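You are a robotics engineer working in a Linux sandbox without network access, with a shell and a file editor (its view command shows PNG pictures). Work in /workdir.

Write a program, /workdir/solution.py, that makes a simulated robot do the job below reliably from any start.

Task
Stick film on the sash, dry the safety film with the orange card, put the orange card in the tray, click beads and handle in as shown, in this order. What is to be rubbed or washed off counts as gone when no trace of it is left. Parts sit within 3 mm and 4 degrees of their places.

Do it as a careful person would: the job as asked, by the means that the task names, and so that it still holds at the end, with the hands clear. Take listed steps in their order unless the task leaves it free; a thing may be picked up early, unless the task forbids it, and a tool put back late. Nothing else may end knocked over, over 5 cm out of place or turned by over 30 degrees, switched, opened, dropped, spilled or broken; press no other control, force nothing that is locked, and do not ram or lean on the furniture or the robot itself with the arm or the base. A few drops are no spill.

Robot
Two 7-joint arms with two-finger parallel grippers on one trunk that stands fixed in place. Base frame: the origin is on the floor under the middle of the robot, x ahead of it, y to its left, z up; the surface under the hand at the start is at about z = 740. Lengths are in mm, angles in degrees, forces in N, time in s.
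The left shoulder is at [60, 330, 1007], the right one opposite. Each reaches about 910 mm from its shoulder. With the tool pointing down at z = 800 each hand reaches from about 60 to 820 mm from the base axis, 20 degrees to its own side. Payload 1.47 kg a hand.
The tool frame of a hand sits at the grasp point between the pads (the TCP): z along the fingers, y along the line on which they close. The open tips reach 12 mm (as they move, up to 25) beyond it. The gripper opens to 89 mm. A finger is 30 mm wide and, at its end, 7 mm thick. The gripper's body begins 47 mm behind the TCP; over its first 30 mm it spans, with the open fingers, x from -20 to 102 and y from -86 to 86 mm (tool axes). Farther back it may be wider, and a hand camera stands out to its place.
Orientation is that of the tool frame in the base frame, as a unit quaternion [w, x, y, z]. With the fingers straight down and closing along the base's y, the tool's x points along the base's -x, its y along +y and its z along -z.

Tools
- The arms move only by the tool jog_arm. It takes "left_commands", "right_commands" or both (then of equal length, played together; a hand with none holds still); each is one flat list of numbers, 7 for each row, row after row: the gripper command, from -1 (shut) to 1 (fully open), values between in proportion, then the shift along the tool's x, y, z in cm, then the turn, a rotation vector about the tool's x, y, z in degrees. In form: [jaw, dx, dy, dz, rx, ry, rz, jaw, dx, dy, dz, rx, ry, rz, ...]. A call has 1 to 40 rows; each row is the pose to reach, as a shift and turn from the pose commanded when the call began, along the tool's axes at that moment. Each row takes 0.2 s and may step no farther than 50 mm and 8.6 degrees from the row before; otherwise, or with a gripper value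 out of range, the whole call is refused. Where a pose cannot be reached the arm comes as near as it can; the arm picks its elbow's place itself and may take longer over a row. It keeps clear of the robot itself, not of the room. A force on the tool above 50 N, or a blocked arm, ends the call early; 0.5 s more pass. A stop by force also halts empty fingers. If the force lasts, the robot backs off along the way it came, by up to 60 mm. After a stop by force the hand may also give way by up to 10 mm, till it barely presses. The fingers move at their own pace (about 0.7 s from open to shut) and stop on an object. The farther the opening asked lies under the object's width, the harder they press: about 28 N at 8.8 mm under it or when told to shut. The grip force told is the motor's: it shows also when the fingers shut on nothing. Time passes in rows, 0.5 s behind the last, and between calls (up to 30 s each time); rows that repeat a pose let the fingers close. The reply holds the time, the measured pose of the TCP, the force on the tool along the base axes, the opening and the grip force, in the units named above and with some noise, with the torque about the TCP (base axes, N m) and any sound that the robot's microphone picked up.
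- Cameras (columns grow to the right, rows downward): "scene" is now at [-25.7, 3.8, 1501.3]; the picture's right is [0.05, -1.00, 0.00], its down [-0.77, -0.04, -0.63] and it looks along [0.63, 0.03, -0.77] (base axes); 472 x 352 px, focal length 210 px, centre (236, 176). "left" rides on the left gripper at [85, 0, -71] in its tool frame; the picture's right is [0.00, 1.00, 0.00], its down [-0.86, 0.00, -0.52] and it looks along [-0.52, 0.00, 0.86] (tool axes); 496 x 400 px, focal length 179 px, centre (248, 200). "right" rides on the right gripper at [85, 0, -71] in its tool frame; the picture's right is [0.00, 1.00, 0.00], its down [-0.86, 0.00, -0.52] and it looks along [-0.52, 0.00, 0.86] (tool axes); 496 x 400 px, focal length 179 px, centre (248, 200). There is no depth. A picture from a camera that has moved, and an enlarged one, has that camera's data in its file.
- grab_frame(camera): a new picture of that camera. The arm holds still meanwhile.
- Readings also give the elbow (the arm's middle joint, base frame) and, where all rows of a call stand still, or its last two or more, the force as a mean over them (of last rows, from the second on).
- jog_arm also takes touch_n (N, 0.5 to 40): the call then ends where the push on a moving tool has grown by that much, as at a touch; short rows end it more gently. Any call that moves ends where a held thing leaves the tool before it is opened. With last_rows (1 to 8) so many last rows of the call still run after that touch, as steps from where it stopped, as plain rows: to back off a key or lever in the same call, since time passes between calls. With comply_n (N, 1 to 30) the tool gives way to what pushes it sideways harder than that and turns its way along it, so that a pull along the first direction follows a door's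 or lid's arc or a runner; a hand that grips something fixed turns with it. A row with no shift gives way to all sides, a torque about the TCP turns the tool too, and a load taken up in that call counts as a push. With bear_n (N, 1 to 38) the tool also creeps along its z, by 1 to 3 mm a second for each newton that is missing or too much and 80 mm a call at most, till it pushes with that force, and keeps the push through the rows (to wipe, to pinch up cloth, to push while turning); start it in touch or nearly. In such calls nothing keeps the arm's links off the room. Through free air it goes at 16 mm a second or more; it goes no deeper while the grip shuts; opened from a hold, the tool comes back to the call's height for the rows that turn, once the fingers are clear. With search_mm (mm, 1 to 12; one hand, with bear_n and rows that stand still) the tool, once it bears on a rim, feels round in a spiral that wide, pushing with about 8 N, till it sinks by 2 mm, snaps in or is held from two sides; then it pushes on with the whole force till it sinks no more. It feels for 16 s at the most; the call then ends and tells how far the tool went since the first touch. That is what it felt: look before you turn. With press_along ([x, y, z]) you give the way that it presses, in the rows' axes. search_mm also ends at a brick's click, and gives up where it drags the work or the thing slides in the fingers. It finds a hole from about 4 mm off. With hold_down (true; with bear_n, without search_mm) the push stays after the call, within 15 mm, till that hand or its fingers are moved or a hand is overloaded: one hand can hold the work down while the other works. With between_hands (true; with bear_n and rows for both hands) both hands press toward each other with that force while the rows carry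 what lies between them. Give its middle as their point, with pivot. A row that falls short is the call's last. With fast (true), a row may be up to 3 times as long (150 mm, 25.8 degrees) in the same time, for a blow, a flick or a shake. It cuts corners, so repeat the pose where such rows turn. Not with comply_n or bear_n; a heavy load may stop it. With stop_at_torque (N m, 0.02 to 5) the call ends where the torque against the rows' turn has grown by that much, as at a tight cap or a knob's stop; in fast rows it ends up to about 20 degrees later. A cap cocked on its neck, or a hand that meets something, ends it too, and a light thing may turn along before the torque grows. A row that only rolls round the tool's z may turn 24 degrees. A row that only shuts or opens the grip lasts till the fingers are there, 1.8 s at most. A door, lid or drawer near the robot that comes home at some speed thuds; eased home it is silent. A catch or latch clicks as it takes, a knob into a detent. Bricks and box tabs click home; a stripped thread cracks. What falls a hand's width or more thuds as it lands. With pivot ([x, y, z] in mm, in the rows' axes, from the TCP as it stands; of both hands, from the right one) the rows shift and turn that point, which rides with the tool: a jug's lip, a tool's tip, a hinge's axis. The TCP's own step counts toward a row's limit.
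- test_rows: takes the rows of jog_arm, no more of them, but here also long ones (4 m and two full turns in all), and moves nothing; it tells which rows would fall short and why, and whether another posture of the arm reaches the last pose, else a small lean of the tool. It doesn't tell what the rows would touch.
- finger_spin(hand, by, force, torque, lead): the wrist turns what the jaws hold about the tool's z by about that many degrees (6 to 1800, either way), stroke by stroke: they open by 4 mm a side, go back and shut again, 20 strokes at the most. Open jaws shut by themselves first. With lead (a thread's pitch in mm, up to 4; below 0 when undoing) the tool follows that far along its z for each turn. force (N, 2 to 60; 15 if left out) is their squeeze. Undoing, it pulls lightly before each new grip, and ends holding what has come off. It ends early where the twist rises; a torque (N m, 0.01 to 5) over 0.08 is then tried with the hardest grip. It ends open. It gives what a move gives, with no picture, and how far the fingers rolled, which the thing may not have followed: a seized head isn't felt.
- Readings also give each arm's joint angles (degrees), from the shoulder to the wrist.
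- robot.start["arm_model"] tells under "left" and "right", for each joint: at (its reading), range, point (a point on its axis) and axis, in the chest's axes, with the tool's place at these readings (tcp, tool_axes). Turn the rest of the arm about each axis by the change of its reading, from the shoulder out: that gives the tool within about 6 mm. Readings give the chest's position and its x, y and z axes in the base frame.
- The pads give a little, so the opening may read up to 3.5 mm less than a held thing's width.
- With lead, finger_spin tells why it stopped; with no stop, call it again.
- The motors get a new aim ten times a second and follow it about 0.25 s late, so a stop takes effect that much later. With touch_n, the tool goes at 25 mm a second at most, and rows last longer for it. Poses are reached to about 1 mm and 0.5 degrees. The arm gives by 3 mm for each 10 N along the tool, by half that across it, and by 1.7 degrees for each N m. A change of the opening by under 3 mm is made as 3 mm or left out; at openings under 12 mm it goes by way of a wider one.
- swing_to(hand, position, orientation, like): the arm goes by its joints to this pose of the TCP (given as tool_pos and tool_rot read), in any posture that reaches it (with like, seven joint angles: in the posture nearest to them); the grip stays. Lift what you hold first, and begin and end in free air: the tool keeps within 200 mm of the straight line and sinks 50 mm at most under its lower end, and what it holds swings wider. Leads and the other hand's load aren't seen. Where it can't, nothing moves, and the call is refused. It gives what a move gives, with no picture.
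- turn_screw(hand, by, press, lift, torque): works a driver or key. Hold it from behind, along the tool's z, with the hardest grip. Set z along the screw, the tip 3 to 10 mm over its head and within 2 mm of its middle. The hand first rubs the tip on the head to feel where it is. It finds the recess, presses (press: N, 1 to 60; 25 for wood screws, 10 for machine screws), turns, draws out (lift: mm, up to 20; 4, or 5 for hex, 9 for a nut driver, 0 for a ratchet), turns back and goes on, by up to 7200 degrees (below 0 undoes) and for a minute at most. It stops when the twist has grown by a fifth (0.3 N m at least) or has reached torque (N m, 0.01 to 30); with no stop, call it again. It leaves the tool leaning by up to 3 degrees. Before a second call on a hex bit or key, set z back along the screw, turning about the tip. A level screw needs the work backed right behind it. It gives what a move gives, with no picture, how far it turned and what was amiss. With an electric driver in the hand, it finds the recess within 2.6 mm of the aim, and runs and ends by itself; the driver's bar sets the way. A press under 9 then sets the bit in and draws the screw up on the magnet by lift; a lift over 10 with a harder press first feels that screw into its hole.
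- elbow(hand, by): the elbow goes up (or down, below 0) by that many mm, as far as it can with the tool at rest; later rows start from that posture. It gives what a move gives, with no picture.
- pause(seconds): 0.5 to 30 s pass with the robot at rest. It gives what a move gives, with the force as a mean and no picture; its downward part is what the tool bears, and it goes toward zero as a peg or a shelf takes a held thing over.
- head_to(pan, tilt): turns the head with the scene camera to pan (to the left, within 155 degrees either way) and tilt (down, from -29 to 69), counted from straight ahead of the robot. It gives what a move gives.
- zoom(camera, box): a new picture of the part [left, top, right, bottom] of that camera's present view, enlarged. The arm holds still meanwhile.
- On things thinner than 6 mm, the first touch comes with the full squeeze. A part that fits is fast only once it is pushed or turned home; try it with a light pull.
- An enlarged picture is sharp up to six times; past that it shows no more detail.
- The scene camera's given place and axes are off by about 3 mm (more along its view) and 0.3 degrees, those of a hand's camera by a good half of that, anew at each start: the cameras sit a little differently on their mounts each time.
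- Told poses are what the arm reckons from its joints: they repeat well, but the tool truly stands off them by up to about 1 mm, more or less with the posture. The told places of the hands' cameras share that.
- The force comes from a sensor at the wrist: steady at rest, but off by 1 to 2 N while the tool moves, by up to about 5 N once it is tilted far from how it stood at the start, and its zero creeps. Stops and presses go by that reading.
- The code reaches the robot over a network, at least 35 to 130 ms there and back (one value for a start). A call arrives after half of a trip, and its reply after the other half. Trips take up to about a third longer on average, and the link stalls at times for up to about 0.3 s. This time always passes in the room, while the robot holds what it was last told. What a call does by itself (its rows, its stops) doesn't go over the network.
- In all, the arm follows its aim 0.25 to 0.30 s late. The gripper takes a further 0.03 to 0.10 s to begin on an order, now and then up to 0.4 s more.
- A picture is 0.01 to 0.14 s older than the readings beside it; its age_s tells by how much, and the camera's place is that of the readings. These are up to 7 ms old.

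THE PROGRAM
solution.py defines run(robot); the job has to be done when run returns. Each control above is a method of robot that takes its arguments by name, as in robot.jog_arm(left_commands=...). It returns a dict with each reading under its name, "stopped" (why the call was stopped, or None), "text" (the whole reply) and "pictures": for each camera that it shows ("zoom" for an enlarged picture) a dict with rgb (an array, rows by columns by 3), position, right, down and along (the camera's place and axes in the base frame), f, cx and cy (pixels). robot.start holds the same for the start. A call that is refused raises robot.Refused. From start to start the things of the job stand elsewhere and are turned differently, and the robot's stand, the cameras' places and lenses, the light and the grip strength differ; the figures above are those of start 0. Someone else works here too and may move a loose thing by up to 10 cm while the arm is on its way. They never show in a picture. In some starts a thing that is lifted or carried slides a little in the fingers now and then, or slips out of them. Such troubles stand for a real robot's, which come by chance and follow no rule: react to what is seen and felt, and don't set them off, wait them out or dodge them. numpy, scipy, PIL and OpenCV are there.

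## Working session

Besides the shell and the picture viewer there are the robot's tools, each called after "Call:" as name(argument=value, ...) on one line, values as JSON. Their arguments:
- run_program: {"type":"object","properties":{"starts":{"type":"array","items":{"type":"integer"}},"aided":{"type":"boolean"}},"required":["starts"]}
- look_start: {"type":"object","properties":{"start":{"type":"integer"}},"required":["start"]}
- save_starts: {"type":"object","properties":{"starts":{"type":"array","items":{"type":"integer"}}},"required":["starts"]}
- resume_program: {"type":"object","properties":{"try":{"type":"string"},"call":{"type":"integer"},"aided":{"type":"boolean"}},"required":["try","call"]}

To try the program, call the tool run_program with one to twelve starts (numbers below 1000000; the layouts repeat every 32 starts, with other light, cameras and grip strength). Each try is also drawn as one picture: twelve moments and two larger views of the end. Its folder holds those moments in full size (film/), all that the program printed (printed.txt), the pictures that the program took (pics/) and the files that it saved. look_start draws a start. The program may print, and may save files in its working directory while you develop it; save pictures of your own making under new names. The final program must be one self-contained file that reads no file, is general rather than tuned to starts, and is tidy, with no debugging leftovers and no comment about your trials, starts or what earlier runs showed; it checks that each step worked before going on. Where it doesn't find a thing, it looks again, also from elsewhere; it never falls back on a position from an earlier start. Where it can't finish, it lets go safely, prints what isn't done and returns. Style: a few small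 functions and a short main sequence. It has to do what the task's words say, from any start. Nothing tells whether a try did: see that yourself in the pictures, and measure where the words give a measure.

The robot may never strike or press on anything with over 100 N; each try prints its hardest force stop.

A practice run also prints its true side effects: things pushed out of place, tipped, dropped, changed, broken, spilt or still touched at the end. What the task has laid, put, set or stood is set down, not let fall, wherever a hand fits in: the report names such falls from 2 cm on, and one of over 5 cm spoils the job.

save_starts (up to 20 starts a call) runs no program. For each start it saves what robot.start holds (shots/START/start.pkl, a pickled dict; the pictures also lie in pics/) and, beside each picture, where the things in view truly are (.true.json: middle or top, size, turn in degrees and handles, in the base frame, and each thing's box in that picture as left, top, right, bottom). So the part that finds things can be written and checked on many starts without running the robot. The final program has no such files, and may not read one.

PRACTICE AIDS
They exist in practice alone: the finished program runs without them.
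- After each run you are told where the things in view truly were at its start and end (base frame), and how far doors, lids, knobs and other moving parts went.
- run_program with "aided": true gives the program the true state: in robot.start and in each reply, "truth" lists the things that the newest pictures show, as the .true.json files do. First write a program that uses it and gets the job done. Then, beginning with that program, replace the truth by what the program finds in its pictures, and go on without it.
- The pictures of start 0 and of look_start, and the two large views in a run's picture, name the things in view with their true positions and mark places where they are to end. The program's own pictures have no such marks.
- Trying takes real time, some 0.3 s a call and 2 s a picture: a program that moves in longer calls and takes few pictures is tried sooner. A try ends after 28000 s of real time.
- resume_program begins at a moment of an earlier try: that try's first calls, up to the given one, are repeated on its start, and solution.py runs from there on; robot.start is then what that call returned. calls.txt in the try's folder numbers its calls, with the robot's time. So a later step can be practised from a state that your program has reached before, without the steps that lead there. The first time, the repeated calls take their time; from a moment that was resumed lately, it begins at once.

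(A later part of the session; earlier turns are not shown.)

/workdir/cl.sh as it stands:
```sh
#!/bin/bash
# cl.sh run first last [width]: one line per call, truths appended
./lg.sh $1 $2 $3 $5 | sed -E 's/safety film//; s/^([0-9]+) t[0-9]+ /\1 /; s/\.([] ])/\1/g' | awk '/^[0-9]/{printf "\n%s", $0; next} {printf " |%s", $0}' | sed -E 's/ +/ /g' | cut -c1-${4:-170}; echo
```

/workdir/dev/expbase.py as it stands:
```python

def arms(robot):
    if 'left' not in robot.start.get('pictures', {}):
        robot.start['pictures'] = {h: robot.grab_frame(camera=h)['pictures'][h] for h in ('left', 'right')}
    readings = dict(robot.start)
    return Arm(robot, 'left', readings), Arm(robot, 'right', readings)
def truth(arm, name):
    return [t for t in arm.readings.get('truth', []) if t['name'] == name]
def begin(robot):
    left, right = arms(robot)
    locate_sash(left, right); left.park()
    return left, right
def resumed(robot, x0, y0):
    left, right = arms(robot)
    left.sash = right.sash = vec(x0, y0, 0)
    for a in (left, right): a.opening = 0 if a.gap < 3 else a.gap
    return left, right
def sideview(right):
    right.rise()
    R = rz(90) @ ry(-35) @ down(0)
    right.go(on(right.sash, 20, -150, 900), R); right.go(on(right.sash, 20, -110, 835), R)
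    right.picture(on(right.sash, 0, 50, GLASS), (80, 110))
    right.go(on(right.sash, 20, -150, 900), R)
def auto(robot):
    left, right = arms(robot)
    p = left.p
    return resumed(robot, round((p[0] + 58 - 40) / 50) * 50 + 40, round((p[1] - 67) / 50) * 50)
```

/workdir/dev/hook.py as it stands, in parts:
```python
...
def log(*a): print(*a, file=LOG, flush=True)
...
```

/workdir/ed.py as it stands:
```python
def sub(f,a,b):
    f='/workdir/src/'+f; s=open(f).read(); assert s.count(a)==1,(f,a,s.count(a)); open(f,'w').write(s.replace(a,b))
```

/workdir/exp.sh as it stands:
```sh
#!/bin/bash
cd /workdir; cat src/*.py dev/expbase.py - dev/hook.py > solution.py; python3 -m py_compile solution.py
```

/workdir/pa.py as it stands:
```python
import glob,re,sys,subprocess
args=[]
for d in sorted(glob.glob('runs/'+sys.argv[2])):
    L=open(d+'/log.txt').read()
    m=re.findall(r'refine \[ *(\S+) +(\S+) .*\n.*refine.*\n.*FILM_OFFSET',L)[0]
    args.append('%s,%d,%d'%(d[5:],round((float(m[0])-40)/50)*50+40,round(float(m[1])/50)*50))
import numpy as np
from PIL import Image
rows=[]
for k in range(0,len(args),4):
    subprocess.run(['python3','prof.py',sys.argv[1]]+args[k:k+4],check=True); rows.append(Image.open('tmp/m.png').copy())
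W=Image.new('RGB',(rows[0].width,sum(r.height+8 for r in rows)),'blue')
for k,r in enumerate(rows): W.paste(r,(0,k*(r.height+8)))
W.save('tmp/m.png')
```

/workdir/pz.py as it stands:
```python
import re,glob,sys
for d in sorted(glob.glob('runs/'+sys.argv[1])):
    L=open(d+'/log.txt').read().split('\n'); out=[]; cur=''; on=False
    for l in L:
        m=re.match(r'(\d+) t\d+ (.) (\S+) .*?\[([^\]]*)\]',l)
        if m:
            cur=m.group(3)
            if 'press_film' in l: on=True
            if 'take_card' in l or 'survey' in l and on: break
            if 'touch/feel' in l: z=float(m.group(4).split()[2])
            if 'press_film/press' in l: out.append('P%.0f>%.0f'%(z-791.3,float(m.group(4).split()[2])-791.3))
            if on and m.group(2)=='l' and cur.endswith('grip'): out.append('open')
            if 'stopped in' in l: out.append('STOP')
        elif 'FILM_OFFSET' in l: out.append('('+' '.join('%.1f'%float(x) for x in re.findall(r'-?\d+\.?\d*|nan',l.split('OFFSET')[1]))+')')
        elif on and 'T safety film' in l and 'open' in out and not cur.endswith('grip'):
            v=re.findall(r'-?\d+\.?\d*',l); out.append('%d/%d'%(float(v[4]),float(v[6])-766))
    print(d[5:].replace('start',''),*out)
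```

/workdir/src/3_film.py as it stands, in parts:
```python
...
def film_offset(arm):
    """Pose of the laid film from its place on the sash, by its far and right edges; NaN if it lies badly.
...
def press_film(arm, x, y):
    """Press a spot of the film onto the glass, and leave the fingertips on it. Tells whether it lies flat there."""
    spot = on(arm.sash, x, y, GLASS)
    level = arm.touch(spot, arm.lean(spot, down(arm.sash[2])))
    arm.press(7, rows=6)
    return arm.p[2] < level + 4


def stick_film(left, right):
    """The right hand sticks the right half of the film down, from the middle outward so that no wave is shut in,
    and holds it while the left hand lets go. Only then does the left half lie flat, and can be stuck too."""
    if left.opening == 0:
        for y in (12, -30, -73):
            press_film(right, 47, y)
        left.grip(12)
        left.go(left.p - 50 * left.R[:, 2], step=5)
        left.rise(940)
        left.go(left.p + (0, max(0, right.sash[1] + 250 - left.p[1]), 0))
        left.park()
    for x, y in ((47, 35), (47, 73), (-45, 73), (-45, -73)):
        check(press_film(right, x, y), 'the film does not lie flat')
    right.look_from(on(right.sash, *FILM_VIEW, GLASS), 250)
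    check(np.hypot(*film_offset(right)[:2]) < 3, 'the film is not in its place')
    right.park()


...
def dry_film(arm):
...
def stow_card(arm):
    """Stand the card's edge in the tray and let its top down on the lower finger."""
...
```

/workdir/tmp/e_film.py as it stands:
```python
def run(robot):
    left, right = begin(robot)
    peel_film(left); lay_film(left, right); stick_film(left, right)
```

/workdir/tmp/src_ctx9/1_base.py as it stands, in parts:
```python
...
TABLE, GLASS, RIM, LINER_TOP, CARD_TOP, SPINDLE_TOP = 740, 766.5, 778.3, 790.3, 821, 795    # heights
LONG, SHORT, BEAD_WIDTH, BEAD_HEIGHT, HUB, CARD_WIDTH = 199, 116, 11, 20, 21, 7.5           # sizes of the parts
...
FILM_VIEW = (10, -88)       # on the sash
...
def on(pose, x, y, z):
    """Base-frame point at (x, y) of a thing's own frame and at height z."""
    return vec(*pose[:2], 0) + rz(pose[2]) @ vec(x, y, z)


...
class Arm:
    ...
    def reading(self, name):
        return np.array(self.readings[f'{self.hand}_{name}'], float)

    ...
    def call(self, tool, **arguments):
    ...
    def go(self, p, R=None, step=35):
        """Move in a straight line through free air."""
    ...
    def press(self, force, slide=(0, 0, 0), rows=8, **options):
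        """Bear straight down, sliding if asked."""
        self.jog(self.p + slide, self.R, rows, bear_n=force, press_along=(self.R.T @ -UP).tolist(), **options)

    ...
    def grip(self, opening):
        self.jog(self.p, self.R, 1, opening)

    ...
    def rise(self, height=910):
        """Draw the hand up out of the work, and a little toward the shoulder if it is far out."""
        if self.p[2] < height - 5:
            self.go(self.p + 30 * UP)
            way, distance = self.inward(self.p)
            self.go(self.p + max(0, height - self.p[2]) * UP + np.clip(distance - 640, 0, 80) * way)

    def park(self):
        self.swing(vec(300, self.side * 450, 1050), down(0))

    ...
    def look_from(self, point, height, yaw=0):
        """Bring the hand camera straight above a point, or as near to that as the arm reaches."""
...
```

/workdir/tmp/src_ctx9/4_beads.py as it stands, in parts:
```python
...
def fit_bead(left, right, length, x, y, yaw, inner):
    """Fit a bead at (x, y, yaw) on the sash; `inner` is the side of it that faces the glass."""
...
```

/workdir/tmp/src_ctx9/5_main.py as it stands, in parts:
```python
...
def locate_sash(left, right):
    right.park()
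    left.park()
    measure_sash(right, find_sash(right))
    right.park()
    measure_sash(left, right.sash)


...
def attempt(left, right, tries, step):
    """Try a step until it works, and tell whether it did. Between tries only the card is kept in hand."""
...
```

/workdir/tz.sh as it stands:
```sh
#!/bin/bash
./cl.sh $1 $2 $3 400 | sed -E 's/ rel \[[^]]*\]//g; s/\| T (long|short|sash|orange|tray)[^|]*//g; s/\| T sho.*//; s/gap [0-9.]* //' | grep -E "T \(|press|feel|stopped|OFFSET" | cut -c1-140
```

View /workdir/tmp/m.png

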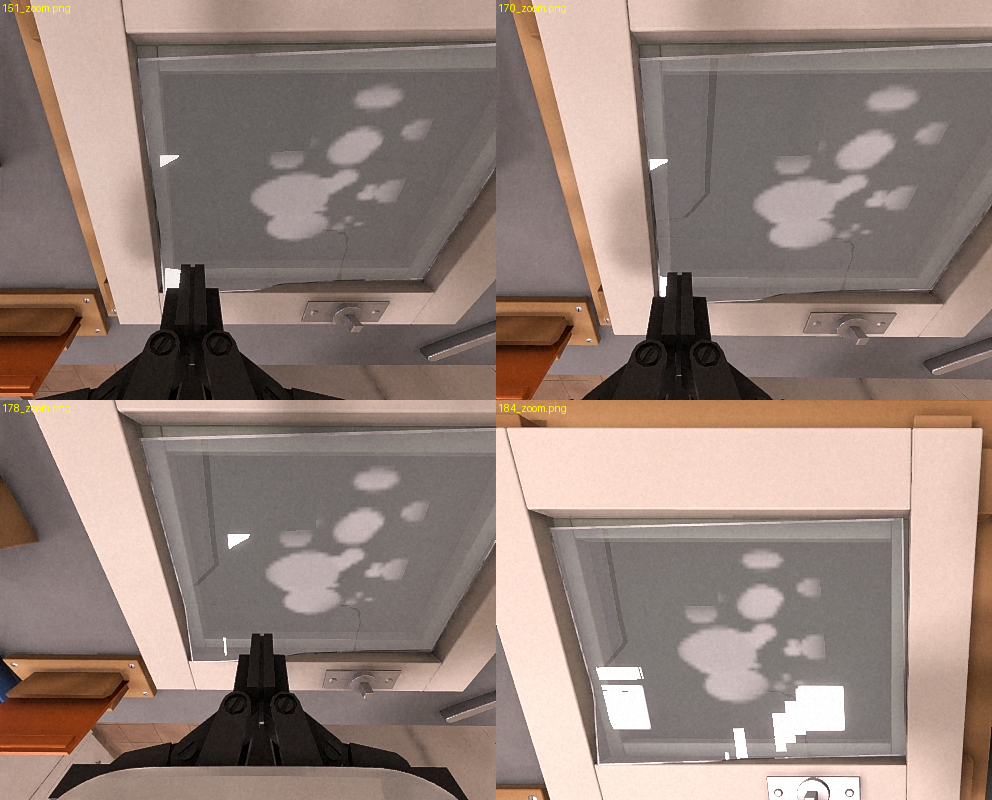

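```bash
cd /workdir && cat > tmp/e_rel.py <<'EOF'
def run(robot):
    left, right = resumed(robot, 690, -50)
    right.opening = 0
    log('RF', right.reading('contact_force'), right.p)
    right.call('pause', seconds=1)
    log('RF', right.reading('contact_force'), right.p)
    VARIANT
    left.rise(940)
    log('RF', right.reading('contact_force'), right.p)
    left.go(left.p + (0, max(0, right.sash[1] + 250 - left.p[1]), 0))
    left.park()
    right.look_from(on(right.sash, *FILM_VIEW, GLASS), 250)
    film_offset(right)
EOF
sed 's/VARIANT/right.press(14, rows=6, hold_down=True); left.grip(12); log("RF", right.reading("contact_force"), right.p); left.go(left.p - 50 * left.R[:, 2], step=5)/' tmp/e_rel.py | ./exp.sh
```

```text
(no output)
```

Call:
resume_program(try="087_start25", call=88, aided=true)

```text
start 25: the program ran to its end; ended at 164 s after 16 calls; force stops 0; side effects: none; picture: runs/093_start25/film.png
truly, at the start (base frame, mm): safety film middle [744.0, 260.0, 790.0], turned -90.0 degrees; orange card middle [563.0, 185.0, 785.0], turned -90.0 degrees; tray top [583.0, 326.0, 744.0], turned -100.0 degrees; long bead middle [751.0, -385.0, 745.0], turned 86.0 degrees; short bead middle [648.0, -311.0, 745.0], turned -124.0 degrees; long bead middle [708.0, -231.0, 745.0], turned -178.0 degrees; short bead middle [633.0, -522.0, 745.0], turned -126.0 degrees; sash handle middle [527.0, -278.0, 749.0], turned -47.0 degrees; drip tray middle [583.0, 326.0, 751.0], turned -100.0 degrees; small sash middle [690.0, -50.0, 773.0], turned -90.0 degrees
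truly, at the end (base frame, mm): safety film middle [689.0, -51.0, 767.0], turned -90.0 degrees; orange card middle [563.0, 185.0, 785.0], turned -90.0 degrees; tray top [583.0, 326.0, 744.0], turned -100.0 degrees; long bead middle [751.0, -385.0, 745.0], turned 86.0 degrees; short bead middle [648.0, -311.0, 745.0], turned -124.0 degrees; long bead middle [708.0, -231.0, 745.0], turned -178.0 degrees; short bead middle [633.0, -522.0, 745.0], turned -126.0 degrees; sash handle middle [527.0, -278.0, 749.0], turned -47.0 degrees; small sash middle [690.0, -50.0, 773.0], turned -90.0 degrees; sash leaflet middle [1000.0, -108.0, 873.0], turned -87.0 degrees; drip tray middle [583.0, 326.0, 751.0], turned -100.0 degrees
```

```bash
cd /workdir && cut -c1-130 runs/093_start25/log.txt | grep -v -E "T (long|short|sash|orange|tray)" | sed 's/gap.*//'
```

```text
RF [-2.2 -1.   7.2] [ 736.1 -122.3  792.2]
1 t145 r   [ 736.2 -122.2  792.2] F [-2 -1  7] 
      T safety film (689.0, -51.0, 784.0) -90.0 7 (766.0, 802.0) rel [-47. -71.   7.]
RF [-1.9 -0.9  7.2] [ 736.2 -122.2  792.2]
2 t147 r press {'b': 14} [ 736.3 -122.2  792.1] F [-6 -2 14] 
      T safety film (689.0, -51.0, 784.0) -90.0 8 (766.0, 802.0) rel [-47. -71.   7.]
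3 t148 l grip  [629.9  17.  803.5] F [0 0 0] 
      T safety film (689.0, -51.0, 782.0) -90.0 7 (766.0, 798.0) rel [-68.  22.  59.]
RF [-4.9 -2.  13.5] [ 736.6 -122.   792.1]
4 t151 l go  [591.7  17.1 835.4] F [0 0 0] 
      T safety film (689.0, -51.0, 767.0) -90.0 0 (766.0, 767.0) rel [-68.  11. 119.]
5 t152 l rise/go  [591.7  16.8 865.4] F [0 1 0] 
6 t153 l rise/go  [591.9  17.4 940. ] F [ 0  0 -1] 
RF [-4.2 -1.7 13.1] [ 736.7 -121.6  791.9]
7 t155 l go  [591.6 200.2 939.7] F [0 0 0] 
8 t158 l park/swing  [ 299.2  450.1 1049.7] F [0 0 0] 
9 t159 r swing/rise/go  [ 735.5 -122.5  810.3] F [0 0 0] 
10 t160 r swing/rise/go  [ 737.  -121.   822.5] F [0 0 0] 
11 t162 r swing/rise/go  [ 671.1 -141.4  910.4] F [0 0 0] 
12 t163 r look_from/swing  [ 631.  -137.6  929.5] F [0 0 0] 
13 t164 r look_from/go  [ 632.5 -138.6  929.2] F [0 0 0] 
14 t164 r film_offset/picture  [ 632.5 -138.6  929.2] F [0 0 0] 
      refine [690.88 -48.37   0.24] 1.0 1.0
      refine [689.36 -48.8    0.28] 1.0 1.0
      FILM_OFFSET [-1.52 -0.43  0.04]
```

```bash
cd /workdir && python3 - <<'EOF'
from ed import sub
sub('3_film.py', """            press_film(right, 47, y)
        left.grip(12)""", """            press_film(right, 47, y)
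        right.press(20, hold_down=True)
        left.grip(12)""")
EOF
./exp.sh < tmp/e_film.py
```

```text
(no output)
```

Call:
run_program(starts=[57,89,48,49,50,51,52,53,54,55,56,262], aided=true)

```text
start 57: the program ran to its end; ended at 169 s after 101 calls; force stops 0; side effects: none; picture: runs/094_start57/film.png
truly, at the start (base frame, mm): safety film middle [744.0, 260.0, 790.0], turned -90.0 degrees; orange card middle [563.0, 185.0, 785.0], turned -90.0 degrees; tray top [583.0, 326.0, 744.0], turned -100.0 degrees; long bead middle [751.0, -385.0, 745.0], turned 86.0 degrees; short bead middle [649.0, -311.0, 745.0], turned -124.0 degrees; long bead middle [708.0, -230.0, 745.0], turned -178.0 degrees; short bead middle [633.0, -522.0, 745.0], turned -126.0 degrees; sash handle middle [527.0, -277.0, 749.0], turned -46.0 degrees; drip tray middle [583.0, 326.0, 751.0], turned -100.0 degrees
truly, at the end (base frame, mm): safety film middle [691.0, -51.0, 767.0], turned -89.0 degrees; orange card middle [563.0, 185.0, 785.0], turned -90.0 degrees; tray top [583.0, 326.0, 744.0], turned -100.0 degrees; long bead middle [751.0, -385.0, 745.0], turned 86.0 degrees; short bead middle [649.0, -311.0, 745.0], turned -124.0 degrees; long bead middle [708.0, -230.0, 745.0], turned -178.0 degrees; short bead middle [633.0, -522.0, 745.0], turned -126.0 degrees; sash handle middle [527.0, -277.0, 749.0], turned -46.0 degrees; drip tray middle [583.0, 326.0, 751.0], turned -100.0 degrees

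start 89: the program ran to its end; ended at 163 s after 100 calls; force stops 0; side effects: none; picture: runs/094_start89/film.png
truly, at the start (base frame, mm): safety film middle [744.0, 260.0, 790.0], turned -90.0 degrees; orange card middle [563.0, 185.0, 785.0], turned -90.0 degrees; tray top [583.0, 326.0, 744.0], turned -100.0 degrees; long bead middle [751.0, -385.0, 745.0], turned 86.0 degrees; short bead middle [649.0, -311.0, 745.0], turned -124.0 degrees; long bead middle [708.0, -230.0, 745.0], turned -178.0 degrees; short bead middle [633.0, -522.0, 745.0], turned -126.0 degrees; sash handle middle [527.0, -277.0, 749.0], turned -46.0 degrees
truly, at the end (base frame, mm): safety film middle [689.0, -50.0, 767.0], turned -90.0 degrees; orange card middle [563.0, 185.0, 785.0], turned -90.0 degrees; tray top [583.0, 326.0, 744.0], turned -100.0 degrees; long bead middle [751.0, -385.0, 745.0], turned 86.0 degrees; short bead middle [649.0, -311.0, 745.0], turned -124.0 degrees; long bead middle [708.0, -230.0, 745.0], turned -178.0 degrees; short bead middle [633.0, -522.0, 745.0], turned -126.0 degrees; sash handle middle [527.0, -277.0, 749.0], turned -46.0 degrees; drip tray middle [583.0, 326.0, 751.0], turned -100.0 degrees

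start 48: the program ran to its end; ended at 162 s after 102 calls; force stops 0; side effects: none; picture: runs/094_start48/film.png
truly, at the start (base frame, mm): safety film middle [694.0, 210.0, 790.0], turned -90.0 degrees; orange card middle [513.0, 135.0, 785.0], turned -90.0 degrees; tray top [515.0, 275.0, 744.0], turned -87.0 degrees; long bead middle [795.0, -298.0, 750.0], turned -99.0 degrees; short bead middle [487.0, -213.0, 745.0], turned -10.0 degrees; long bead middle [737.0, -389.0, 745.0], turned 95.0 degrees; short bead middle [586.0, -429.0, 745.0], turned -12.0 degrees; sash handle middle [463.0, -43.0, 749.0], turned -51.0 degrees; small sash middle [640.0, -100.0, 773.0], turned -90.0 degrees; drip tray middle [515.0, 275.0, 751.0], turned -87.0 degrees
truly, at the end (base frame, mm): safety film middle [640.0, -100.0, 767.0], turned -90.0 degrees; orange card middle [513.0, 135.0, 785.0], turned -90.0 degrees; tray top [515.0, 275.0, 744.0], turned -87.0 degrees; long bead middle [795.0, -298.0, 750.0], turned -99.0 degrees; short bead middle [487.0, -213.0, 745.0], turned -10.0 degrees; long bead middle [737.0, -389.0, 745.0], turned 95.0 degrees; short bead middle [586.0, -429.0, 745.0], turned -12.0 degrees; sash handle middle [463.0, -43.0, 749.0], turned -51.0 degrees; drip tray middle [515.0, 275.0, 751.0], turned -87.0 degrees

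start 49: the program ran to its end; ended at 167 s after 101 calls; force stops 0; side effects: none; picture: runs/094_start49/film.png
truly, at the start (base frame, mm): safety film middle [694.0, 210.0, 790.0], turned -90.0 degrees; orange card middle [513.0, 135.0, 785.0], turned -90.0 degrees; tray top [557.0, 285.0, 744.0], turned -102.0 degrees; long bead middle [726.0, -482.0, 745.0], turned -80.0 degrees; short bead middle [835.0, -431.0, 745.0], turned 3.0 degrees; long bead middle [586.0, -559.0, 745.0], turned -34.0 degrees; short bead middle [466.0, -148.0, 745.0], turned -147.0 degrees; sash handle middle [522.0, -396.0, 749.0], turned -74.0 degrees; small sash middle [640.0, -100.0, 773.0], turned -90.0 degrees; drip tray middle [557.0, 285.0, 751.0], turned -102.0 degrees
truly, at the end (base frame, mm): safety film middle [640.0, -100.0, 767.0], turned -90.0 degrees; orange card middle [513.0, 135.0, 785.0], turned -90.0 degrees; tray top [557.0, 285.0, 744.0], turned -102.0 degrees; long bead middle [726.0, -482.0, 745.0], turned -80.0 degrees; short bead middle [835.0, -431.0, 745.0], turned 3.0 degrees; long bead middle [586.0, -559.0, 745.0], turned -34.0 degrees; short bead middle [466.0, -148.0, 745.0], turned -147.0 degrees; sash handle middle [522.0, -396.0, 749.0], turned -74.0 degrees; drip tray middle [557.0, 285.0, 751.0], turned -102.0 degrees

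start 50: the program ran to its end; ended at 167 s after 100 calls; force stops 0; side effects: none; picture: runs/094_start50/film.png
truly, at the start (base frame, mm): safety film middle [644.0, 310.0, 790.0], turned -90.0 degrees; orange card middle [463.0, 235.0, 785.0], turned -90.0 degrees; tray top [486.0, 418.0, 744.0], turned -82.0 degrees; long bead middle [733.0, -377.0, 745.0], turned 70.0 degrees; short bead middle [522.0, -260.0, 745.0], turned -100.0 degrees; long bead middle [529.0, -458.0, 745.0], turned 101.0 degrees; short bead middle [606.0, -364.0, 745.0], turned 24.0 degrees; sash handle middle [421.0, -128.0, 749.0], turned -109.0 degrees; drip tray middle [486.0, 418.0, 751.0], turned -82.0 degrees
truly, at the end (base frame, mm): safety film middle [590.0, 0.0, 769.0], turned -90.0 degrees; orange card middle [463.0, 235.0, 785.0], turned -90.0 degrees; tray top [486.0, 418.0, 744.0], turned -82.0 degrees; long bead middle [733.0, -377.0, 745.0], turned 70.0 degrees; short bead middle [522.0, -260.0, 745.0], turned -100.0 degrees; long bead middle [529.0, -458.0, 745.0], turned 101.0 degrees; short bead middle [606.0, -364.0, 745.0], turned 24.0 degrees; sash handle middle [421.0, -128.0, 749.0], turned -109.0 degrees; drip tray middle [486.0, 418.0, 751.0], turned -82.0 degrees

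start 51: the program ran to its end; ended at 161 s after 100 calls; force stops 0; side effects: none; picture: runs/094_start51/film.png
truly, at the start (base frame, mm): safety film middle [644.0, 260.0, 790.0], turned -90.0 degrees; orange card middle [463.0, 185.0, 785.0], turned -90.0 degrees; tray top [468.0, 368.0, 744.0], turned -80.0 degrees; long bead middle [603.0, -401.0, 745.0], turned 70.0 degrees; short bead middle [868.0, -298.0, 745.0], turned 80.0 degrees; long bead middle [805.0, -380.0, 745.0], turned 169.0 degrees; short bead middle [441.0, -265.0, 745.0], turned -37.0 degrees; sash handle middle [479.0, -385.0, 749.0], turned 66.0 degrees; small sash middle [590.0, -50.0, 773.0], turned -90.0 degrees; drip tray middle [468.0, 368.0, 751.0], turned -80.0 degrees
truly, at the end (base frame, mm): safety film middle [590.0, -49.0, 767.0], turned -90.0 degrees; orange card middle [463.0, 185.0, 785.0], turned -90.0 degrees; tray top [468.0, 368.0, 744.0], turned -80.0 degrees; long bead middle [603.0, -401.0, 745.0], turned 70.0 degrees; short bead middle [868.0, -298.0, 745.0], turned 80.0 degrees; long bead middle [805.0, -380.0, 745.0], turned 169.0 degrees; short bead middle [441.0, -265.0, 745.0], turned -37.0 degrees; sash handle middle [479.0, -385.0, 749.0], turned 66.0 degrees; drip tray middle [468.0, 368.0, 751.0], turned -80.0 degrees

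start 52: the program ran to its end; ended at 170 s after 99 calls; force stops 0; side effects: none; picture: runs/094_start52/film.png
truly, at the start (base frame, mm): safety film middle [644.0, 260.0, 790.0], turned -90.0 degrees; orange card middle [463.0, 185.0, 785.0], turned -90.0 degrees; tray top [495.0, 362.0, 744.0], turned -109.0 degrees; long bead middle [767.0, -206.0, 745.0], turned -87.0 degrees; short bead middle [438.0, -277.0, 745.0], turned -60.0 degrees; long bead middle [536.0, -474.0, 745.0], turned -33.0 degrees; short bead middle [535.0, -277.0, 745.0], turned -3.0 degrees; sash handle middle [658.0, -300.0, 749.0], turned 33.0 degrees; drip tray middle [495.0, 362.0, 751.0], turned -109.0 degrees; small sash middle [590.0, -50.0, 773.0], turned -90.0 degrees
truly, at the end (base frame, mm): safety film middle [592.0, -50.0, 767.0], turned -89.0 degrees; orange card middle [463.0, 185.0, 785.0], turned -90.0 degrees; tray top [495.0, 362.0, 744.0], turned -109.0 degrees; long bead middle [767.0, -206.0, 745.0], turned -87.0 degrees; short bead middle [438.0, -277.0, 745.0], turned -60.0 degrees; long bead middle [536.0, -474.0, 745.0], turned -33.0 degrees; short bead middle [535.0, -277.0, 745.0], turned -3.0 degrees; sash handle middle [658.0, -300.0, 749.0], turned 33.0 degrees; drip tray middle [495.0, 362.0, 751.0], turned -109.0 degrees

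start 53: the program ran to its end; ended at 160 s after 100 calls; force stops 0; side effects: none; picture: runs/094_start53/film.png
truly, at the start (base frame, mm): safety film middle [644.0, 360.0, 790.0], turned -90.0 degrees; orange card middle [463.0, 285.0, 785.0], turned -90.0 degrees; tray top [491.0, 481.0, 744.0], turned -85.0 degrees; long bead middle [536.0, -128.0, 745.0], turned 179.0 degrees; short bead middle [671.0, -312.0, 745.0], turned 41.0 degrees; long bead middle [773.0, -298.0, 745.0], turned 104.0 degrees; short bead middle [765.0, -53.0, 745.0], turned 163.0 degrees; sash handle middle [552.0, -258.0, 749.0], turned 118.0 degrees; small sash middle [590.0, 50.0, 773.0], turned -90.0 degrees
truly, at the end (base frame, mm): safety film middle [590.0, 50.0, 767.0], turned -90.0 degrees; orange card middle [463.0, 285.0, 785.0], turned -90.0 degrees; tray top [491.0, 481.0, 744.0], turned -85.0 degrees; long bead middle [536.0, -128.0, 745.0], turned 179.0 degrees; short bead middle [671.0, -312.0, 745.0], turned 41.0 degrees; long bead middle [773.0, -298.0, 745.0], turned 104.0 degrees; short bead middle [765.0, -53.0, 745.0], turned 163.0 degrees; sash handle middle [552.0, -258.0, 749.0], turned 118.0 degrees; drip tray middle [491.0, 481.0, 751.0], turned -85.0 degrees

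start 54: the program ran to its end; ended at 168 s after 99 calls; force stops 0; side effects: none; picture: runs/094_start54/film.png
truly, at the start (base frame, mm): safety film middle [694.0, 260.0, 790.0], turned -90.0 degrees; orange card middle [513.0, 185.0, 785.0], turned -90.0 degrees; tray top [506.0, 379.0, 744.0], turned -91.0 degrees; long bead middle [602.0, -464.0, 745.0], turned 16.0 degrees; short bead middle [459.0, -77.0, 745.0], turned -22.0 degrees; long bead middle [856.0, -391.0, 745.0], turned -179.0 degrees; short bead middle [548.0, -312.0, 745.0], turned -116.0 degrees; sash handle middle [667.0, -299.0, 749.0], turned -122.0 degrees; drip tray middle [506.0, 379.0, 751.0], turned -91.0 degrees
truly, at the end (base frame, mm): safety film middle [641.0, -50.0, 767.0], turned -90.0 degrees; orange card middle [513.0, 185.0, 785.0], turned -90.0 degrees; tray top [506.0, 379.0, 744.0], turned -91.0 degrees; long bead middle [602.0, -464.0, 745.0], turned 16.0 degrees; short bead middle [459.0, -77.0, 745.0], turned -22.0 degrees; long bead middle [856.0, -391.0, 745.0], turned -179.0 degrees; short bead middle [548.0, -312.0, 745.0], turned -116.0 degrees; sash handle middle [667.0, -299.0, 749.0], turned -122.0 degrees; drip tray middle [506.0, 379.0, 751.0], turned -91.0 degrees

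start 55: the program ran to its end; ended at 166 s after 100 calls; force stops 0; side effects: none; picture: runs/094_start55/film.png
truly, at the start (base frame, mm): safety film middle [694.0, 360.0, 790.0], turned -90.0 degrees; orange card middle [513.0, 285.0, 785.0], turned -90.0 degrees; tray top [535.0, 438.0, 744.0], turned -85.0 degrees; long bead middle [771.0, -274.0, 745.0], turned -96.0 degrees; short bead middle [463.0, 31.0, 745.0], turned 1.0 degrees; long bead middle [813.0, -59.0, 745.0], turned -106.0 degrees; short bead middle [554.0, -165.0, 745.0], turned -65.0 degrees; sash handle middle [644.0, -267.0, 749.0], turned 118.0 degrees; drip tray middle [535.0, 438.0, 751.0], turned -85.0 degrees; small sash middle [640.0, 50.0, 773.0], turned -90.0 degrees
truly, at the end (base frame, mm): safety film middle [640.0, 49.0, 767.0], turned -90.0 degrees; orange card middle [513.0, 285.0, 785.0], turned -90.0 degrees; tray top [535.0, 438.0, 744.0], turned -85.0 degrees; long bead middle [771.0, -274.0, 745.0], turned -96.0 degrees; short bead middle [463.0, 31.0, 745.0], turned 1.0 degrees; long bead middle [813.0, -59.0, 745.0], turned -106.0 degrees; short bead middle [554.0, -165.0, 745.0], turned -65.0 degrees; sash handle middle [644.0, -267.0, 749.0], turned 118.0 degrees; drip tray middle [535.0, 438.0, 751.0], turned -85.0 degrees

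start 56: the program ran to its end; ended at 165 s after 98 calls; force stops 0; side effects: none; picture: runs/094_start56/film.png
truly, at the start (base frame, mm): safety film middle [594.0, 260.0, 790.0], turned -90.0 degrees; orange card middle [413.0, 185.0, 785.0], turned -90.0 degrees; tray top [459.0, 342.0, 744.0], turned -82.0 degrees; long bead middle [523.0, -464.0, 745.0], turned 128.0 degrees; short bead middle [484.0, -287.0, 745.0], turned 89.0 degrees; long bead middle [711.0, -347.0, 745.0], turned -15.0 degrees; short bead middle [527.0, -334.0, 750.0], turned -95.0 degrees; sash handle middle [382.0, -262.0, 749.0], turned 104.0 degrees; small sash middle [540.0, -50.0, 773.0], turned -90.0 degrees; drip tray middle [459.0, 342.0, 751.0], turned -82.0 degrees
truly, at the end (base frame, mm): safety film middle [540.0, -50.0, 767.0], turned -90.0 degrees; orange card middle [413.0, 185.0, 785.0], turned -90.0 degrees; tray top [459.0, 342.0, 744.0], turned -82.0 degrees; long bead middle [523.0, -464.0, 745.0], turned 128.0 degrees; short bead middle [484.0, -287.0, 745.0], turned 89.0 degrees; long bead middle [711.0, -347.0, 745.0], turned -15.0 degrees; short bead middle [527.0, -334.0, 750.0], turned -95.0 degrees; sash handle middle [382.0, -262.0, 749.0], turned 104.0 degrees; drip tray middle [459.0, 342.0, 751.0], turned -82.0 degrees

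start 262: the program ran to its end; ended at 164 s after 100 calls; force stops 0; side effects: none; picture: runs/094_start262/film.png
truly, at the start (base frame, mm): safety film middle [644.0, 310.0, 790.0], turned -90.0 degrees; orange card middle [463.0, 235.0, 785.0], turned -90.0 degrees; tray top [524.0, 433.0, 744.0], turned -84.0 degrees; long bead middle [557.0, -244.0, 745.0], turned 159.0 degrees; short bead middle [626.0, -430.0, 745.0], turned 71.0 degrees; long bead middle [698.0, -353.0, 745.0], turned -170.0 degrees; short bead middle [759.0, -135.0, 745.0], turned 174.0 degrees; sash handle middle [437.0, 2.0, 749.0], turned -76.0 degrees; small sash middle [590.0, 0.0, 773.0], turned -90.0 degrees
truly, at the end (base frame, mm): safety film middle [591.0, 0.0, 767.0], turned -90.0 degrees; orange card middle [463.0, 235.0, 785.0], turned -90.0 degrees; tray top [524.0, 433.0, 744.0], turned -84.0 degrees; long bead middle [557.0, -244.0, 745.0], turned 159.0 degrees; short bead middle [626.0, -430.0, 745.0], turned 71.0 degrees; long bead middle [698.0, -353.0, 745.0], turned -170.0 degrees; short bead middle [759.0, -135.0, 745.0], turned 174.0 degrees; sash handle middle [437.0, 2.0, 749.0], turned -76.0 degrees; drip tray middle [524.0, 433.0, 751.0], turned -84.0 degrees
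```

```bash
cd /workdir; python3 pz.py '094*'
```

```text
094_262 (0.1 -0.8 0.1) P3>-0 P-0>-0 P-0>-0 open 0/1 P-0>-0 P0>0 P-0>-0 P0>-0 (1.8 -0.1 0.0)
094_48 (1.4 0.8 -0.1) (-0.4 -0.7 -0.2) P0>-0 P-0>-0 P0>-0 open 0/2 P0>-0 P0>-0 0/1 P0>0 P-0>-0 (-0.1 -0.3 0.1)
094_49 (0.3 -0.4 -0.7) P3>-0 P-1>-0 P-1>-1 open 0/1 P-1>-1 P-0>-0 P-0>-0 P-0>-1 (0.4 -0.2 -0.5)
094_50 (0.0 -0.1 -0.2) P5>2 P0>-0 P-0>-0 open 6/5 P2>2 P0>0 P-0>-0 P-0>-0 (0.6 0.2 -0.5)
094_51 (1.1 -1.0 0.8) P1>1 P1>1 P1>1 open 0/1 P1>1 P1>1 P1>1 P1>1 (1.1 0.5 -0.1)
094_52 (1.6 -0.8 0.2) P0>0 P0>0 P0>0 open 0/1 0/1 P0>0 P0>0 P0>0 P0>0 (1.7 -0.6 0.4)
094_53 (-0.1 -0.4 -0.4) P0>0 P0>0 P0>0 open 0/1 P1>1 P2>2 P0>0 P0>0 (0.0 -0.3 -0.1)
094_54 (0.1 0.2 -0.1) P6>-0 P0>0 P-0>-0 open 0/1 P0>0 P1>1 P0>0 P-0>-0 (0.8 0.1 -0.3)
094_55 (0.5 -0.7 -0.3) P2>2 P1>1 P0>0 open 0/2 P2>2 P3>3 P0>0 P0>0 (0.4 -0.8 0.0)
094_56 (-0.1 -0.7 -0.5) P-0>-0 P0>-0 P0>0 open 0/2 P0>0 P0>-0 P0>0 P-0>-0 (0.2 -0.5 0.1)
094_57 (0.7 -1.5 0.2) P2>2 P1>1 P1>0 open 0/1 P2>2 P3>2 P0>-0 P-0>-0 (1.1 -0.9 0.5)
094_89 (-0.7 -0.7 -0.8) P6>2 P1>1 P1>1 open 0/2 P2>2 P3>3 P0>-0 P0>0 (0.1 -0.6 -0.5)
```

```bash
cd /workdir && ./tz.sh 094_start50 60 110 | tail -32; cat prof.py; python3 pa.py -1 '094_start5[0-3]'
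```

```text
61 r touch/feel {'t': 3} [637.1 -72 791.1] F [0 0 0] TOUCH
62 r press_film/press {'b': 7} [637.6 -71.6 791.1] F [-1 0 6] 
63 r stick_film/press {'b': 20} [637.8 -71.5 791] F [-9 -4 20] 
64 l stick_film/grip [533.3 67.7 801.7] F [-1 1 0] | T (590, 1, 782) -90 6 (766, 797)
65 l stick_film/go [495.3 68 833.9] F [-1 1 0] | T (590, 0, 769) -90 6 (766, 771)
74 r touch/feel {'t': 3} [636.9 36.4 793.7] F [0 0 0] TOUCH
75 r press_film/press {'b': 7} [636.8 36.5 793.4] F [-1 -2 6] 
80 r touch/feel {'t': 3} [636.5 73.2 791.7] F [0 0 1] TOUCH
81 r press_film/press {'b': 7} [636.7 73.5 791.6] F [-3 -2 7] 
86 r touch/feel {'t': 3} [544.7 73.3 791.1] F [0 0 0] TOUCH
87 r press_film/press {'b': 7} [545.4 74.3 791.1] F [-3 -3 8] 
92 r touch/feel {'t': 3} [545 -72.1 791] F [0 0 1] TOUCH
93 r press_film/press {'b': 7} [545.3 -71.9 790.9] F [-3 -2 6] 
99 r film_offset/picture [531.5 -87.7 929.3] F [0 0 -1] | refine [589.39 0.81 -0.02] 1 1.0 | refine [589.95 0.98 -0.54] 1 1.0 | FILM_OFFSET 
import glob,json,sys,numpy as np,cv2
from PIL import Image
exec(open('src/1_base.py').read())
rows=[]
n=int(sys.argv[1])
for a in sys.argv[2:]:
    s,x0,y0=a.split(','); x0,y0=int(x0),int(y0)
    fs=sorted(glob.glob('runs/%s/pics/*zoom.png'%s))[-n:]
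    col=[]
    for f in fs:
        c=json.load(open(f[:-4]+'.json')); c={k:np.array(v) for k,v in c.items()}
        im=np.array(Image.open(f).convert('RGB'))
        Y,Z=np.meshgrid(np.arange(85,-60,-.45),np.arange(780,760,-.3))
        P=np.stack([np.full(Y.shape,x0+68.),Y+y0,Z],-1); px=(project(c,P)-.5).astype('float32')
        col.append(cv2.remap(im,px[...,0],px[...,1],cv2.INTER_CUBIC))
    rows.append(np.vstack(col))
Image.fromarray(np.hstack(rows)).save('tmp/m.png')
```

View /workdir/tmp/m.png

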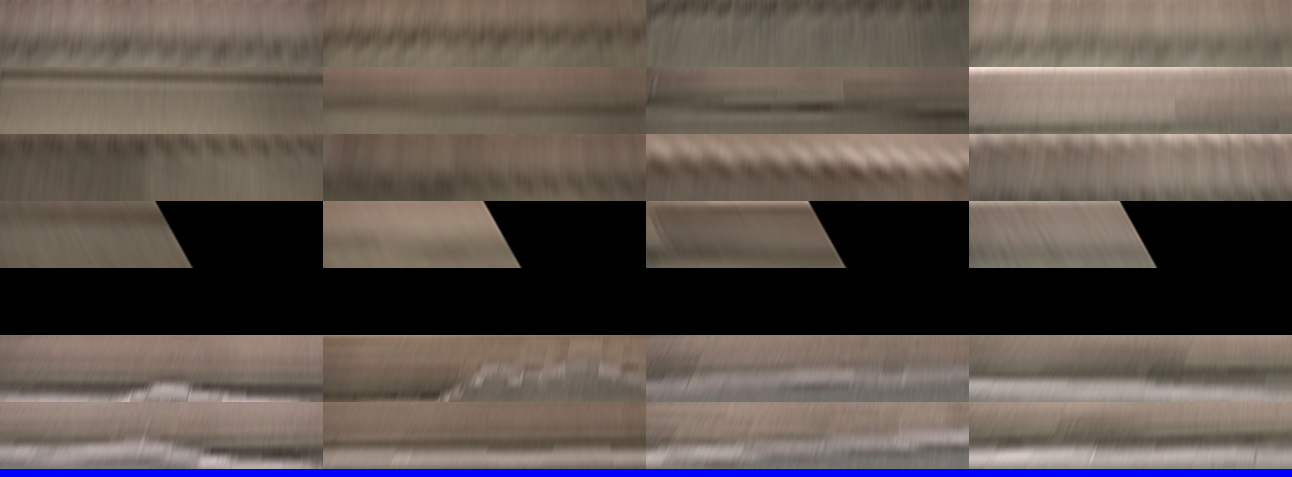

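```bash
cd /workdir && cat > tmp/e_rest.py <<'EOF'
def run(robot):
    left, right = arms(robot)
    locate_sash(left, right); left.park()
    for step in (lambda: dry_film(left), lambda: stow_card(left), lambda: fit_bead(left, right, LONG, 64.5, 0, -90, -1)):
        attempt(left, right, 3, step)
    right.look_from(on(right.sash, *FILM_VIEW, GLASS), 250)
    film_offset(right)
EOF
./exp.sh < tmp/e_rest.py
```

```text
(no output)
```

Call:
resume_program(try="094_start50", call=100, aided=true)

```text
start 50: the program ran to its end; ended at 717 s after 340 calls; force stops 0; side effects: none; picture: runs/095_start50/film.png
truly, at the start (base frame, mm): safety film middle [644.0, 310.0, 790.0], turned -90.0 degrees; orange card middle [463.0, 235.0, 785.0], turned -90.0 degrees; tray top [486.0, 418.0, 744.0], turned -82.0 degrees; long bead middle [733.0, -377.0, 745.0], turned 70.0 degrees; short bead middle [522.0, -260.0, 745.0], turned -100.0 degrees; long bead middle [529.0, -458.0, 745.0], turned 101.0 degrees; short bead middle [606.0, -364.0, 745.0], turned 24.0 degrees; sash handle middle [421.0, -128.0, 749.0], turned -109.0 degrees; drip tray middle [486.0, 418.0, 751.0], turned -82.0 degrees
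truly, at the end (base frame, mm): safety film middle [591.0, 0.0, 769.0], turned -91.0 degrees; orange card middle [488.0, 395.0, 747.0], turned -172.0 degrees; tray top [486.0, 418.0, 744.0], turned -82.0 degrees; long bead middle [738.0, -376.0, 750.0], turned 70.0 degrees; short bead middle [522.0, -260.0, 745.0], turned -100.0 degrees; long bead middle [533.0, -455.0, 750.0], turned 102.0 degrees; short bead middle [606.0, -364.0, 745.0], turned 24.0 degrees; sash handle middle [421.0, -128.0, 749.0], turned -109.0 degrees; small sash middle [590.0, 0.0, 773.0], turned -90.0 degrees; drip tray middle [486.0, 418.0, 751.0], turned -82.0 degrees; sash leaflet middle [935.0, -71.0, 873.0], turned -92.0 degrees
At 379 s: the bead did not click in.
At 548 s: the bead did not click in.
At 678 s: the bead did not click in.
```

```bash
cd /workdir && grep -E "T safety|FAILED|WET|heard|click|snap" runs/095_start50/log.txt | cut -c1-150
```

```text
      T safety film (590.0, 0.0, 769.0) -90.0 6 (766.0, 771.0) rel [ 290. -450.  282.]
      WET_AREA 0.0
      T safety film (590.0, 1.0, 769.0) -90.0 6 (766.0, 771.0) rel [-0. 51. 31.]
      T safety film (591.0, 1.0, 769.0) -91.0 6 (766.0, 771.0) rel [ 0. 64. 38.]
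      T safety film (591.0, 1.0, 769.0) -90.0 6 (766.0, 771.0) rel [ 0. 64. 37.]
      FAILED the bead did not click in
      T safety film (591.0, 0.0, 769.0) -91.0 6 (766.0, 771.0) rel [ 1. 64. 38.]
      T safety film (591.0, 0.0, 769.0) -90.0 6 (766.0, 771.0) rel [ 1. 64. 36.]
      FAILED the bead did not click in
      FAILED the bead did not click in
```

```bash
cd /workdir && ./tz.sh 094_start50 36 66; cat > tmp/e_rel.py <<'EOF'
def tail(left, right):
    left.rise(940)
    left.go(left.p + (0, max(0, right.sash[1] + 250 - left.p[1]), 0))
    left.park()
def look(right):
    right.look_from(on(right.sash, *FILM_VIEW, GLASS), 250)
    film_offset(right)
def run(robot):
    left, right = resumed(robot, XY)
    right.opening = 0
    VARIANT
EOF
sed 's/XY/590, 0/; s/VARIANT/left.grip(12); left.go(left.p - 50 * left.R[:, 2], step=5); tail(left, right); look(right)/' tmp/e_rel.py | ./exp.sh
```

```text
36 l unroll_film/go [536.9 -41.4 940.7] F [-1 2 1] | T (621, -70, 881) -59 62 (808, 953)
37 l unroll_film/go [535.6 -1.2 917.8] F [-1 2 1] | T (619, -30, 857) -58 63 (784, 931)
38 l unroll_film/go [534.4 30 885.5] F [-1 2 1] | T (614, -15, 827) -68 56 (766, 887)
39 l unroll_film/go [533.1 53.9 850.7] F [-1 2 1] | T (604, -6, 809) -81 41 (766, 851)
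40 l unroll_film/go [533.1 64.1 818.2] F [-1 1 1] | T (593, -2, 792) -88 24 (766, 818)
41 l unroll_film/go [533.4 67.3 812.4] F [-1 1 0] | T (590, 0, 789) -90 16 (766, 812)
42 l unroll_film/feel {'t': 2} [533.3 67.8 803] F [-1 1 1] | T (590, 0, 785) -90 10 (766, 803)
43 r look_from/swing [531.3 -86.4 929.4] F [0 0 0] | T (590, 1, 784) -90 9 (766, 802)
44 r look_from/go [530.3 -87.4 929.5] F [0 0 0] | T (590, 0, 784) -90 9 (766, 802)
45 r film_offset/picture [530.3 -87.4 929.5] F [0 0 0] | refine [589.19 0.95 -0.03] 1 1.0 | refine [589.19 0.83 -0.26] 1 1.0 | FILM_OFFSET [
47 r touch/grip [530 -87.8 939.1] F [0 0 0] | T (590, 0, 784) -90 8 (766, 802)
49 r touch/feel {'t': 3} [636.9 12.9 795.9] F [0 0 0] TOUCH | T (590, 0, 784) -91 2 (766, 802)
50 r press_film/press {'b': 7} [637.4 13.3 793.4] F [-3 -1 7] | T (590, 0, 783) -91 1 (766, 800)
51 r touch/go [636.7 12.4 819.1] F [0 0 0] | T (590, 0, 784) -91 7 (766, 802)
52 r touch/go [637.1 13.8 825.2] F [0 0 0] | T (590, 0, 784) -90 6 (766, 802)
53 r touch/grip [637.4 13.8 825.4] F [0 0 0] | T (590, 0, 784) -91 6 (766, 802)
55 r touch/feel {'t': 3} [637.3 -29.1 791.3] F [0 0 0] TOUCH
56 r press_film/press {'b': 7} [637.6 -28.9 791.1] F [-3 -1 7] 
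61 r touch/feel {'t': 3} [637.1 -72 791.1] F [0 0 0] TOUCH
62 r press_film/press {'b': 7} [637.6 -71.6 791.1] F [-1 0 6] 
63 r stick_film/press {'b': 20} [637.8 -71.5 791] F [-9 -4 20] 
64 l stick_film/grip [533.3 67.7 801.7] F [-1 1 0] | T (590, 1, 782) -90 6 (766, 797)
65 l stick_film/go [495.3 68 833.9] F [-1 1 0] | T (590, 0, 769) -90 6 (766, 771)
```

Call:
resume_program(try="094_start50", call=62, aided=true)

```text
start 50: the program ran to its end; ended at 126 s after 14 calls; force stops 0; side effects: none; picture: runs/096_start50/film.png
truly, at the start (base frame, mm): safety film middle [644.0, 310.0, 790.0], turned -90.0 degrees; orange card middle [463.0, 235.0, 785.0], turned -90.0 degrees; tray top [486.0, 418.0, 744.0], turned -82.0 degrees; long bead middle [733.0, -377.0, 745.0], turned 70.0 degrees; short bead middle [522.0, -260.0, 745.0], turned -100.0 degrees; long bead middle [529.0, -458.0, 745.0], turned 101.0 degrees; short bead middle [606.0, -364.0, 745.0], turned 24.0 degrees; sash handle middle [421.0, -128.0, 749.0], turned -109.0 degrees; drip tray middle [486.0, 418.0, 751.0], turned -82.0 degrees
truly, at the end (base frame, mm): safety film middle [590.0, 0.0, 767.0], turned -91.0 degrees; orange card middle [463.0, 235.0, 785.0], turned -90.0 degrees; tray top [486.0, 418.0, 744.0], turned -82.0 degrees; long bead middle [733.0, -377.0, 745.0], turned 70.0 degrees; short bead middle [522.0, -260.0, 745.0], turned -100.0 degrees; long bead middle [529.0, -458.0, 745.0], turned 101.0 degrees; short bead middle [606.0, -364.0, 745.0], turned 24.0 degrees; sash handle middle [421.0, -128.0, 749.0], turned -109.0 degrees; small sash middle [590.0, 0.0, 773.0], turned -90.0 degrees; drip tray middle [486.0, 418.0, 751.0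], turned -82.0 degrees; sash leaflet middle [935.0, -71.0, 873.0], turned -92.0 degrees
```

```bash
cd /workdir && ./tz.sh 096_start50 0 66
```

```text
1 l grip [533.1 68.1 801.8] F [-1 1 0] | T (590, 1, 782) -91 6 (766, 797) 
2 l go [494.8 68.7 833.8] F [-1 1 0] | T (590, 0, 767) -91 0 (766, 767)
12 r film_offset/picture [531.9 -88.4 929.5] F [0 0 0] | refine [588.7 1.28 -0.01] 1 1.0 | refine [589.38 1.22 -0.58] 1 1.0 | FILM_OFFSET [0
```

```bash
cd /workdir && sed 's/XY/590, 0/; s/VARIANT/right.press(20, 2.2 * right.inward(right.p)[0] - (0, .5, 0), hold_down=True); left.grip(12); left.go(left.p - 50 * left.R[:, 2], step=5); tail(left, right); log("      OFFSET RF", right.reading("contact_force"), right.p); look(right)/' tmp/e_rel.py | ./exp.sh
```

```text
(no output)
```

Call:
resume_program(try="094_start50", call=62, aided=true)

```text
start 50: the program ran to its end; ended at 128 s after 15 calls; force stops 0; side effects: none; picture: runs/097_start50/film.png
truly, at the start (base frame, mm): safety film middle [644.0, 310.0, 790.0], turned -90.0 degrees; orange card middle [463.0, 235.0, 785.0], turned -90.0 degrees; tray top [486.0, 418.0, 744.0], turned -82.0 degrees; long bead middle [733.0, -377.0, 745.0], turned 70.0 degrees; short bead middle [522.0, -260.0, 745.0], turned -100.0 degrees; long bead middle [529.0, -458.0, 745.0], turned 101.0 degrees; short bead middle [606.0, -364.0, 745.0], turned 24.0 degrees; sash handle middle [421.0, -128.0, 749.0], turned -109.0 degrees; drip tray middle [486.0, 418.0, 751.0], turned -82.0 degrees
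truly, at the end (base frame, mm): safety film middle [590.0, 1.0, 767.0], turned -91.0 degrees; orange card middle [463.0, 235.0, 785.0], turned -90.0 degrees; tray top [486.0, 418.0, 744.0], turned -82.0 degrees; long bead middle [733.0, -377.0, 745.0], turned 70.0 degrees; short bead middle [522.0, -260.0, 745.0], turned -100.0 degrees; long bead middle [529.0, -458.0, 745.0], turned 101.0 degrees; short bead middle [606.0, -364.0, 745.0], turned 24.0 degrees; sash handle middle [421.0, -128.0, 749.0], turned -109.0 degrees; small sash middle [590.0, 0.0, 773.0], turned -90.0 degrees; drip tray middle [486.0, 418.0, 751.0], turned -82.0 degrees; sash leaflet middle [935.0, -71.0, 873.0], turned -92.0 degrees
```

```bash
cd /workdir && ./tz.sh 097_start50 0 66; grep OFFSET runs/097_start50/log.txt;  sed -i 's/resumed(robot, 590, 0)/resumed(robot, 690, -50)/' solution.py
```

```text
1 r press {'b': 20} [637.5 -71.7 791.1] F [-5 -2 19] | T (590, 0, 784) -91 7 (766, 802) 
2 l grip [532.4 67.9 802.2] F [-1 1 0] | T (590, 1, 782) -91 8 (766, 798)
3 l go [495.4 68.2 833.6] F [-1 2 0] | T (590, 0, 767) -91 0 (766, 768)
7 l park/swing [300.1 450.4 1049.6] F [0 0 0] | T (590, 1, 767) -91 0 (766, 768) | OFFSET RF [-5.6 -2.9 20.1] [637.8 -71.6 791.1]
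13 r film_offset/picture [531.8 -87.7 928.4] F [0 0 0] | refine [588.48 1.23 -0.02] 1 1.0 | refine [589.2 1.21 -0.52] 1 1.0 | FILM_OFFSET [0
      OFFSET RF [-5.6 -2.9 20.1] [637.8 -71.6 791.1]
      FILM_OFFSET [ 0.72 -0.02 -0.5 ]
```

Call:
resume_program(try="087_start25", call=88, aided=true)

```text
start 25: the program ran to its end; ended at 164 s after 15 calls; force stops 0; side effects: none; picture: runs/098_start25/film.png
truly, at the start (base frame, mm): safety film middle [744.0, 260.0, 790.0], turned -90.0 degrees; orange card middle [563.0, 185.0, 785.0], turned -90.0 degrees; tray top [583.0, 326.0, 744.0], turned -100.0 degrees; long bead middle [751.0, -385.0, 745.0], turned 86.0 degrees; short bead middle [648.0, -311.0, 745.0], turned -124.0 degrees; long bead middle [708.0, -231.0, 745.0], turned -178.0 degrees; short bead middle [633.0, -522.0, 745.0], turned -126.0 degrees; sash handle middle [527.0, -278.0, 749.0], turned -47.0 degrees; drip tray middle [583.0, 326.0, 751.0], turned -100.0 degrees; small sash middle [690.0, -50.0, 773.0], turned -90.0 degrees
truly, at the end (base frame, mm): safety film middle [689.0, -51.0, 767.0], turned -90.0 degrees; orange card middle [563.0, 185.0, 785.0], turned -90.0 degrees; tray top [583.0, 326.0, 744.0], turned -100.0 degrees; long bead middle [751.0, -385.0, 745.0], turned 86.0 degrees; short bead middle [648.0, -311.0, 745.0], turned -124.0 degrees; long bead middle [708.0, -231.0, 745.0], turned -178.0 degrees; short bead middle [633.0, -522.0, 745.0], turned -126.0 degrees; sash handle middle [527.0, -278.0, 749.0], turned -47.0 degrees; small sash middle [690.0, -50.0, 773.0], turned -90.0 degrees; sash leaflet middle [1000.0, -108.0, 873.0], turned -87.0 degrees; drip tray middle [583.0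, 326.0, 751.0], turned -100.0 degrees
```

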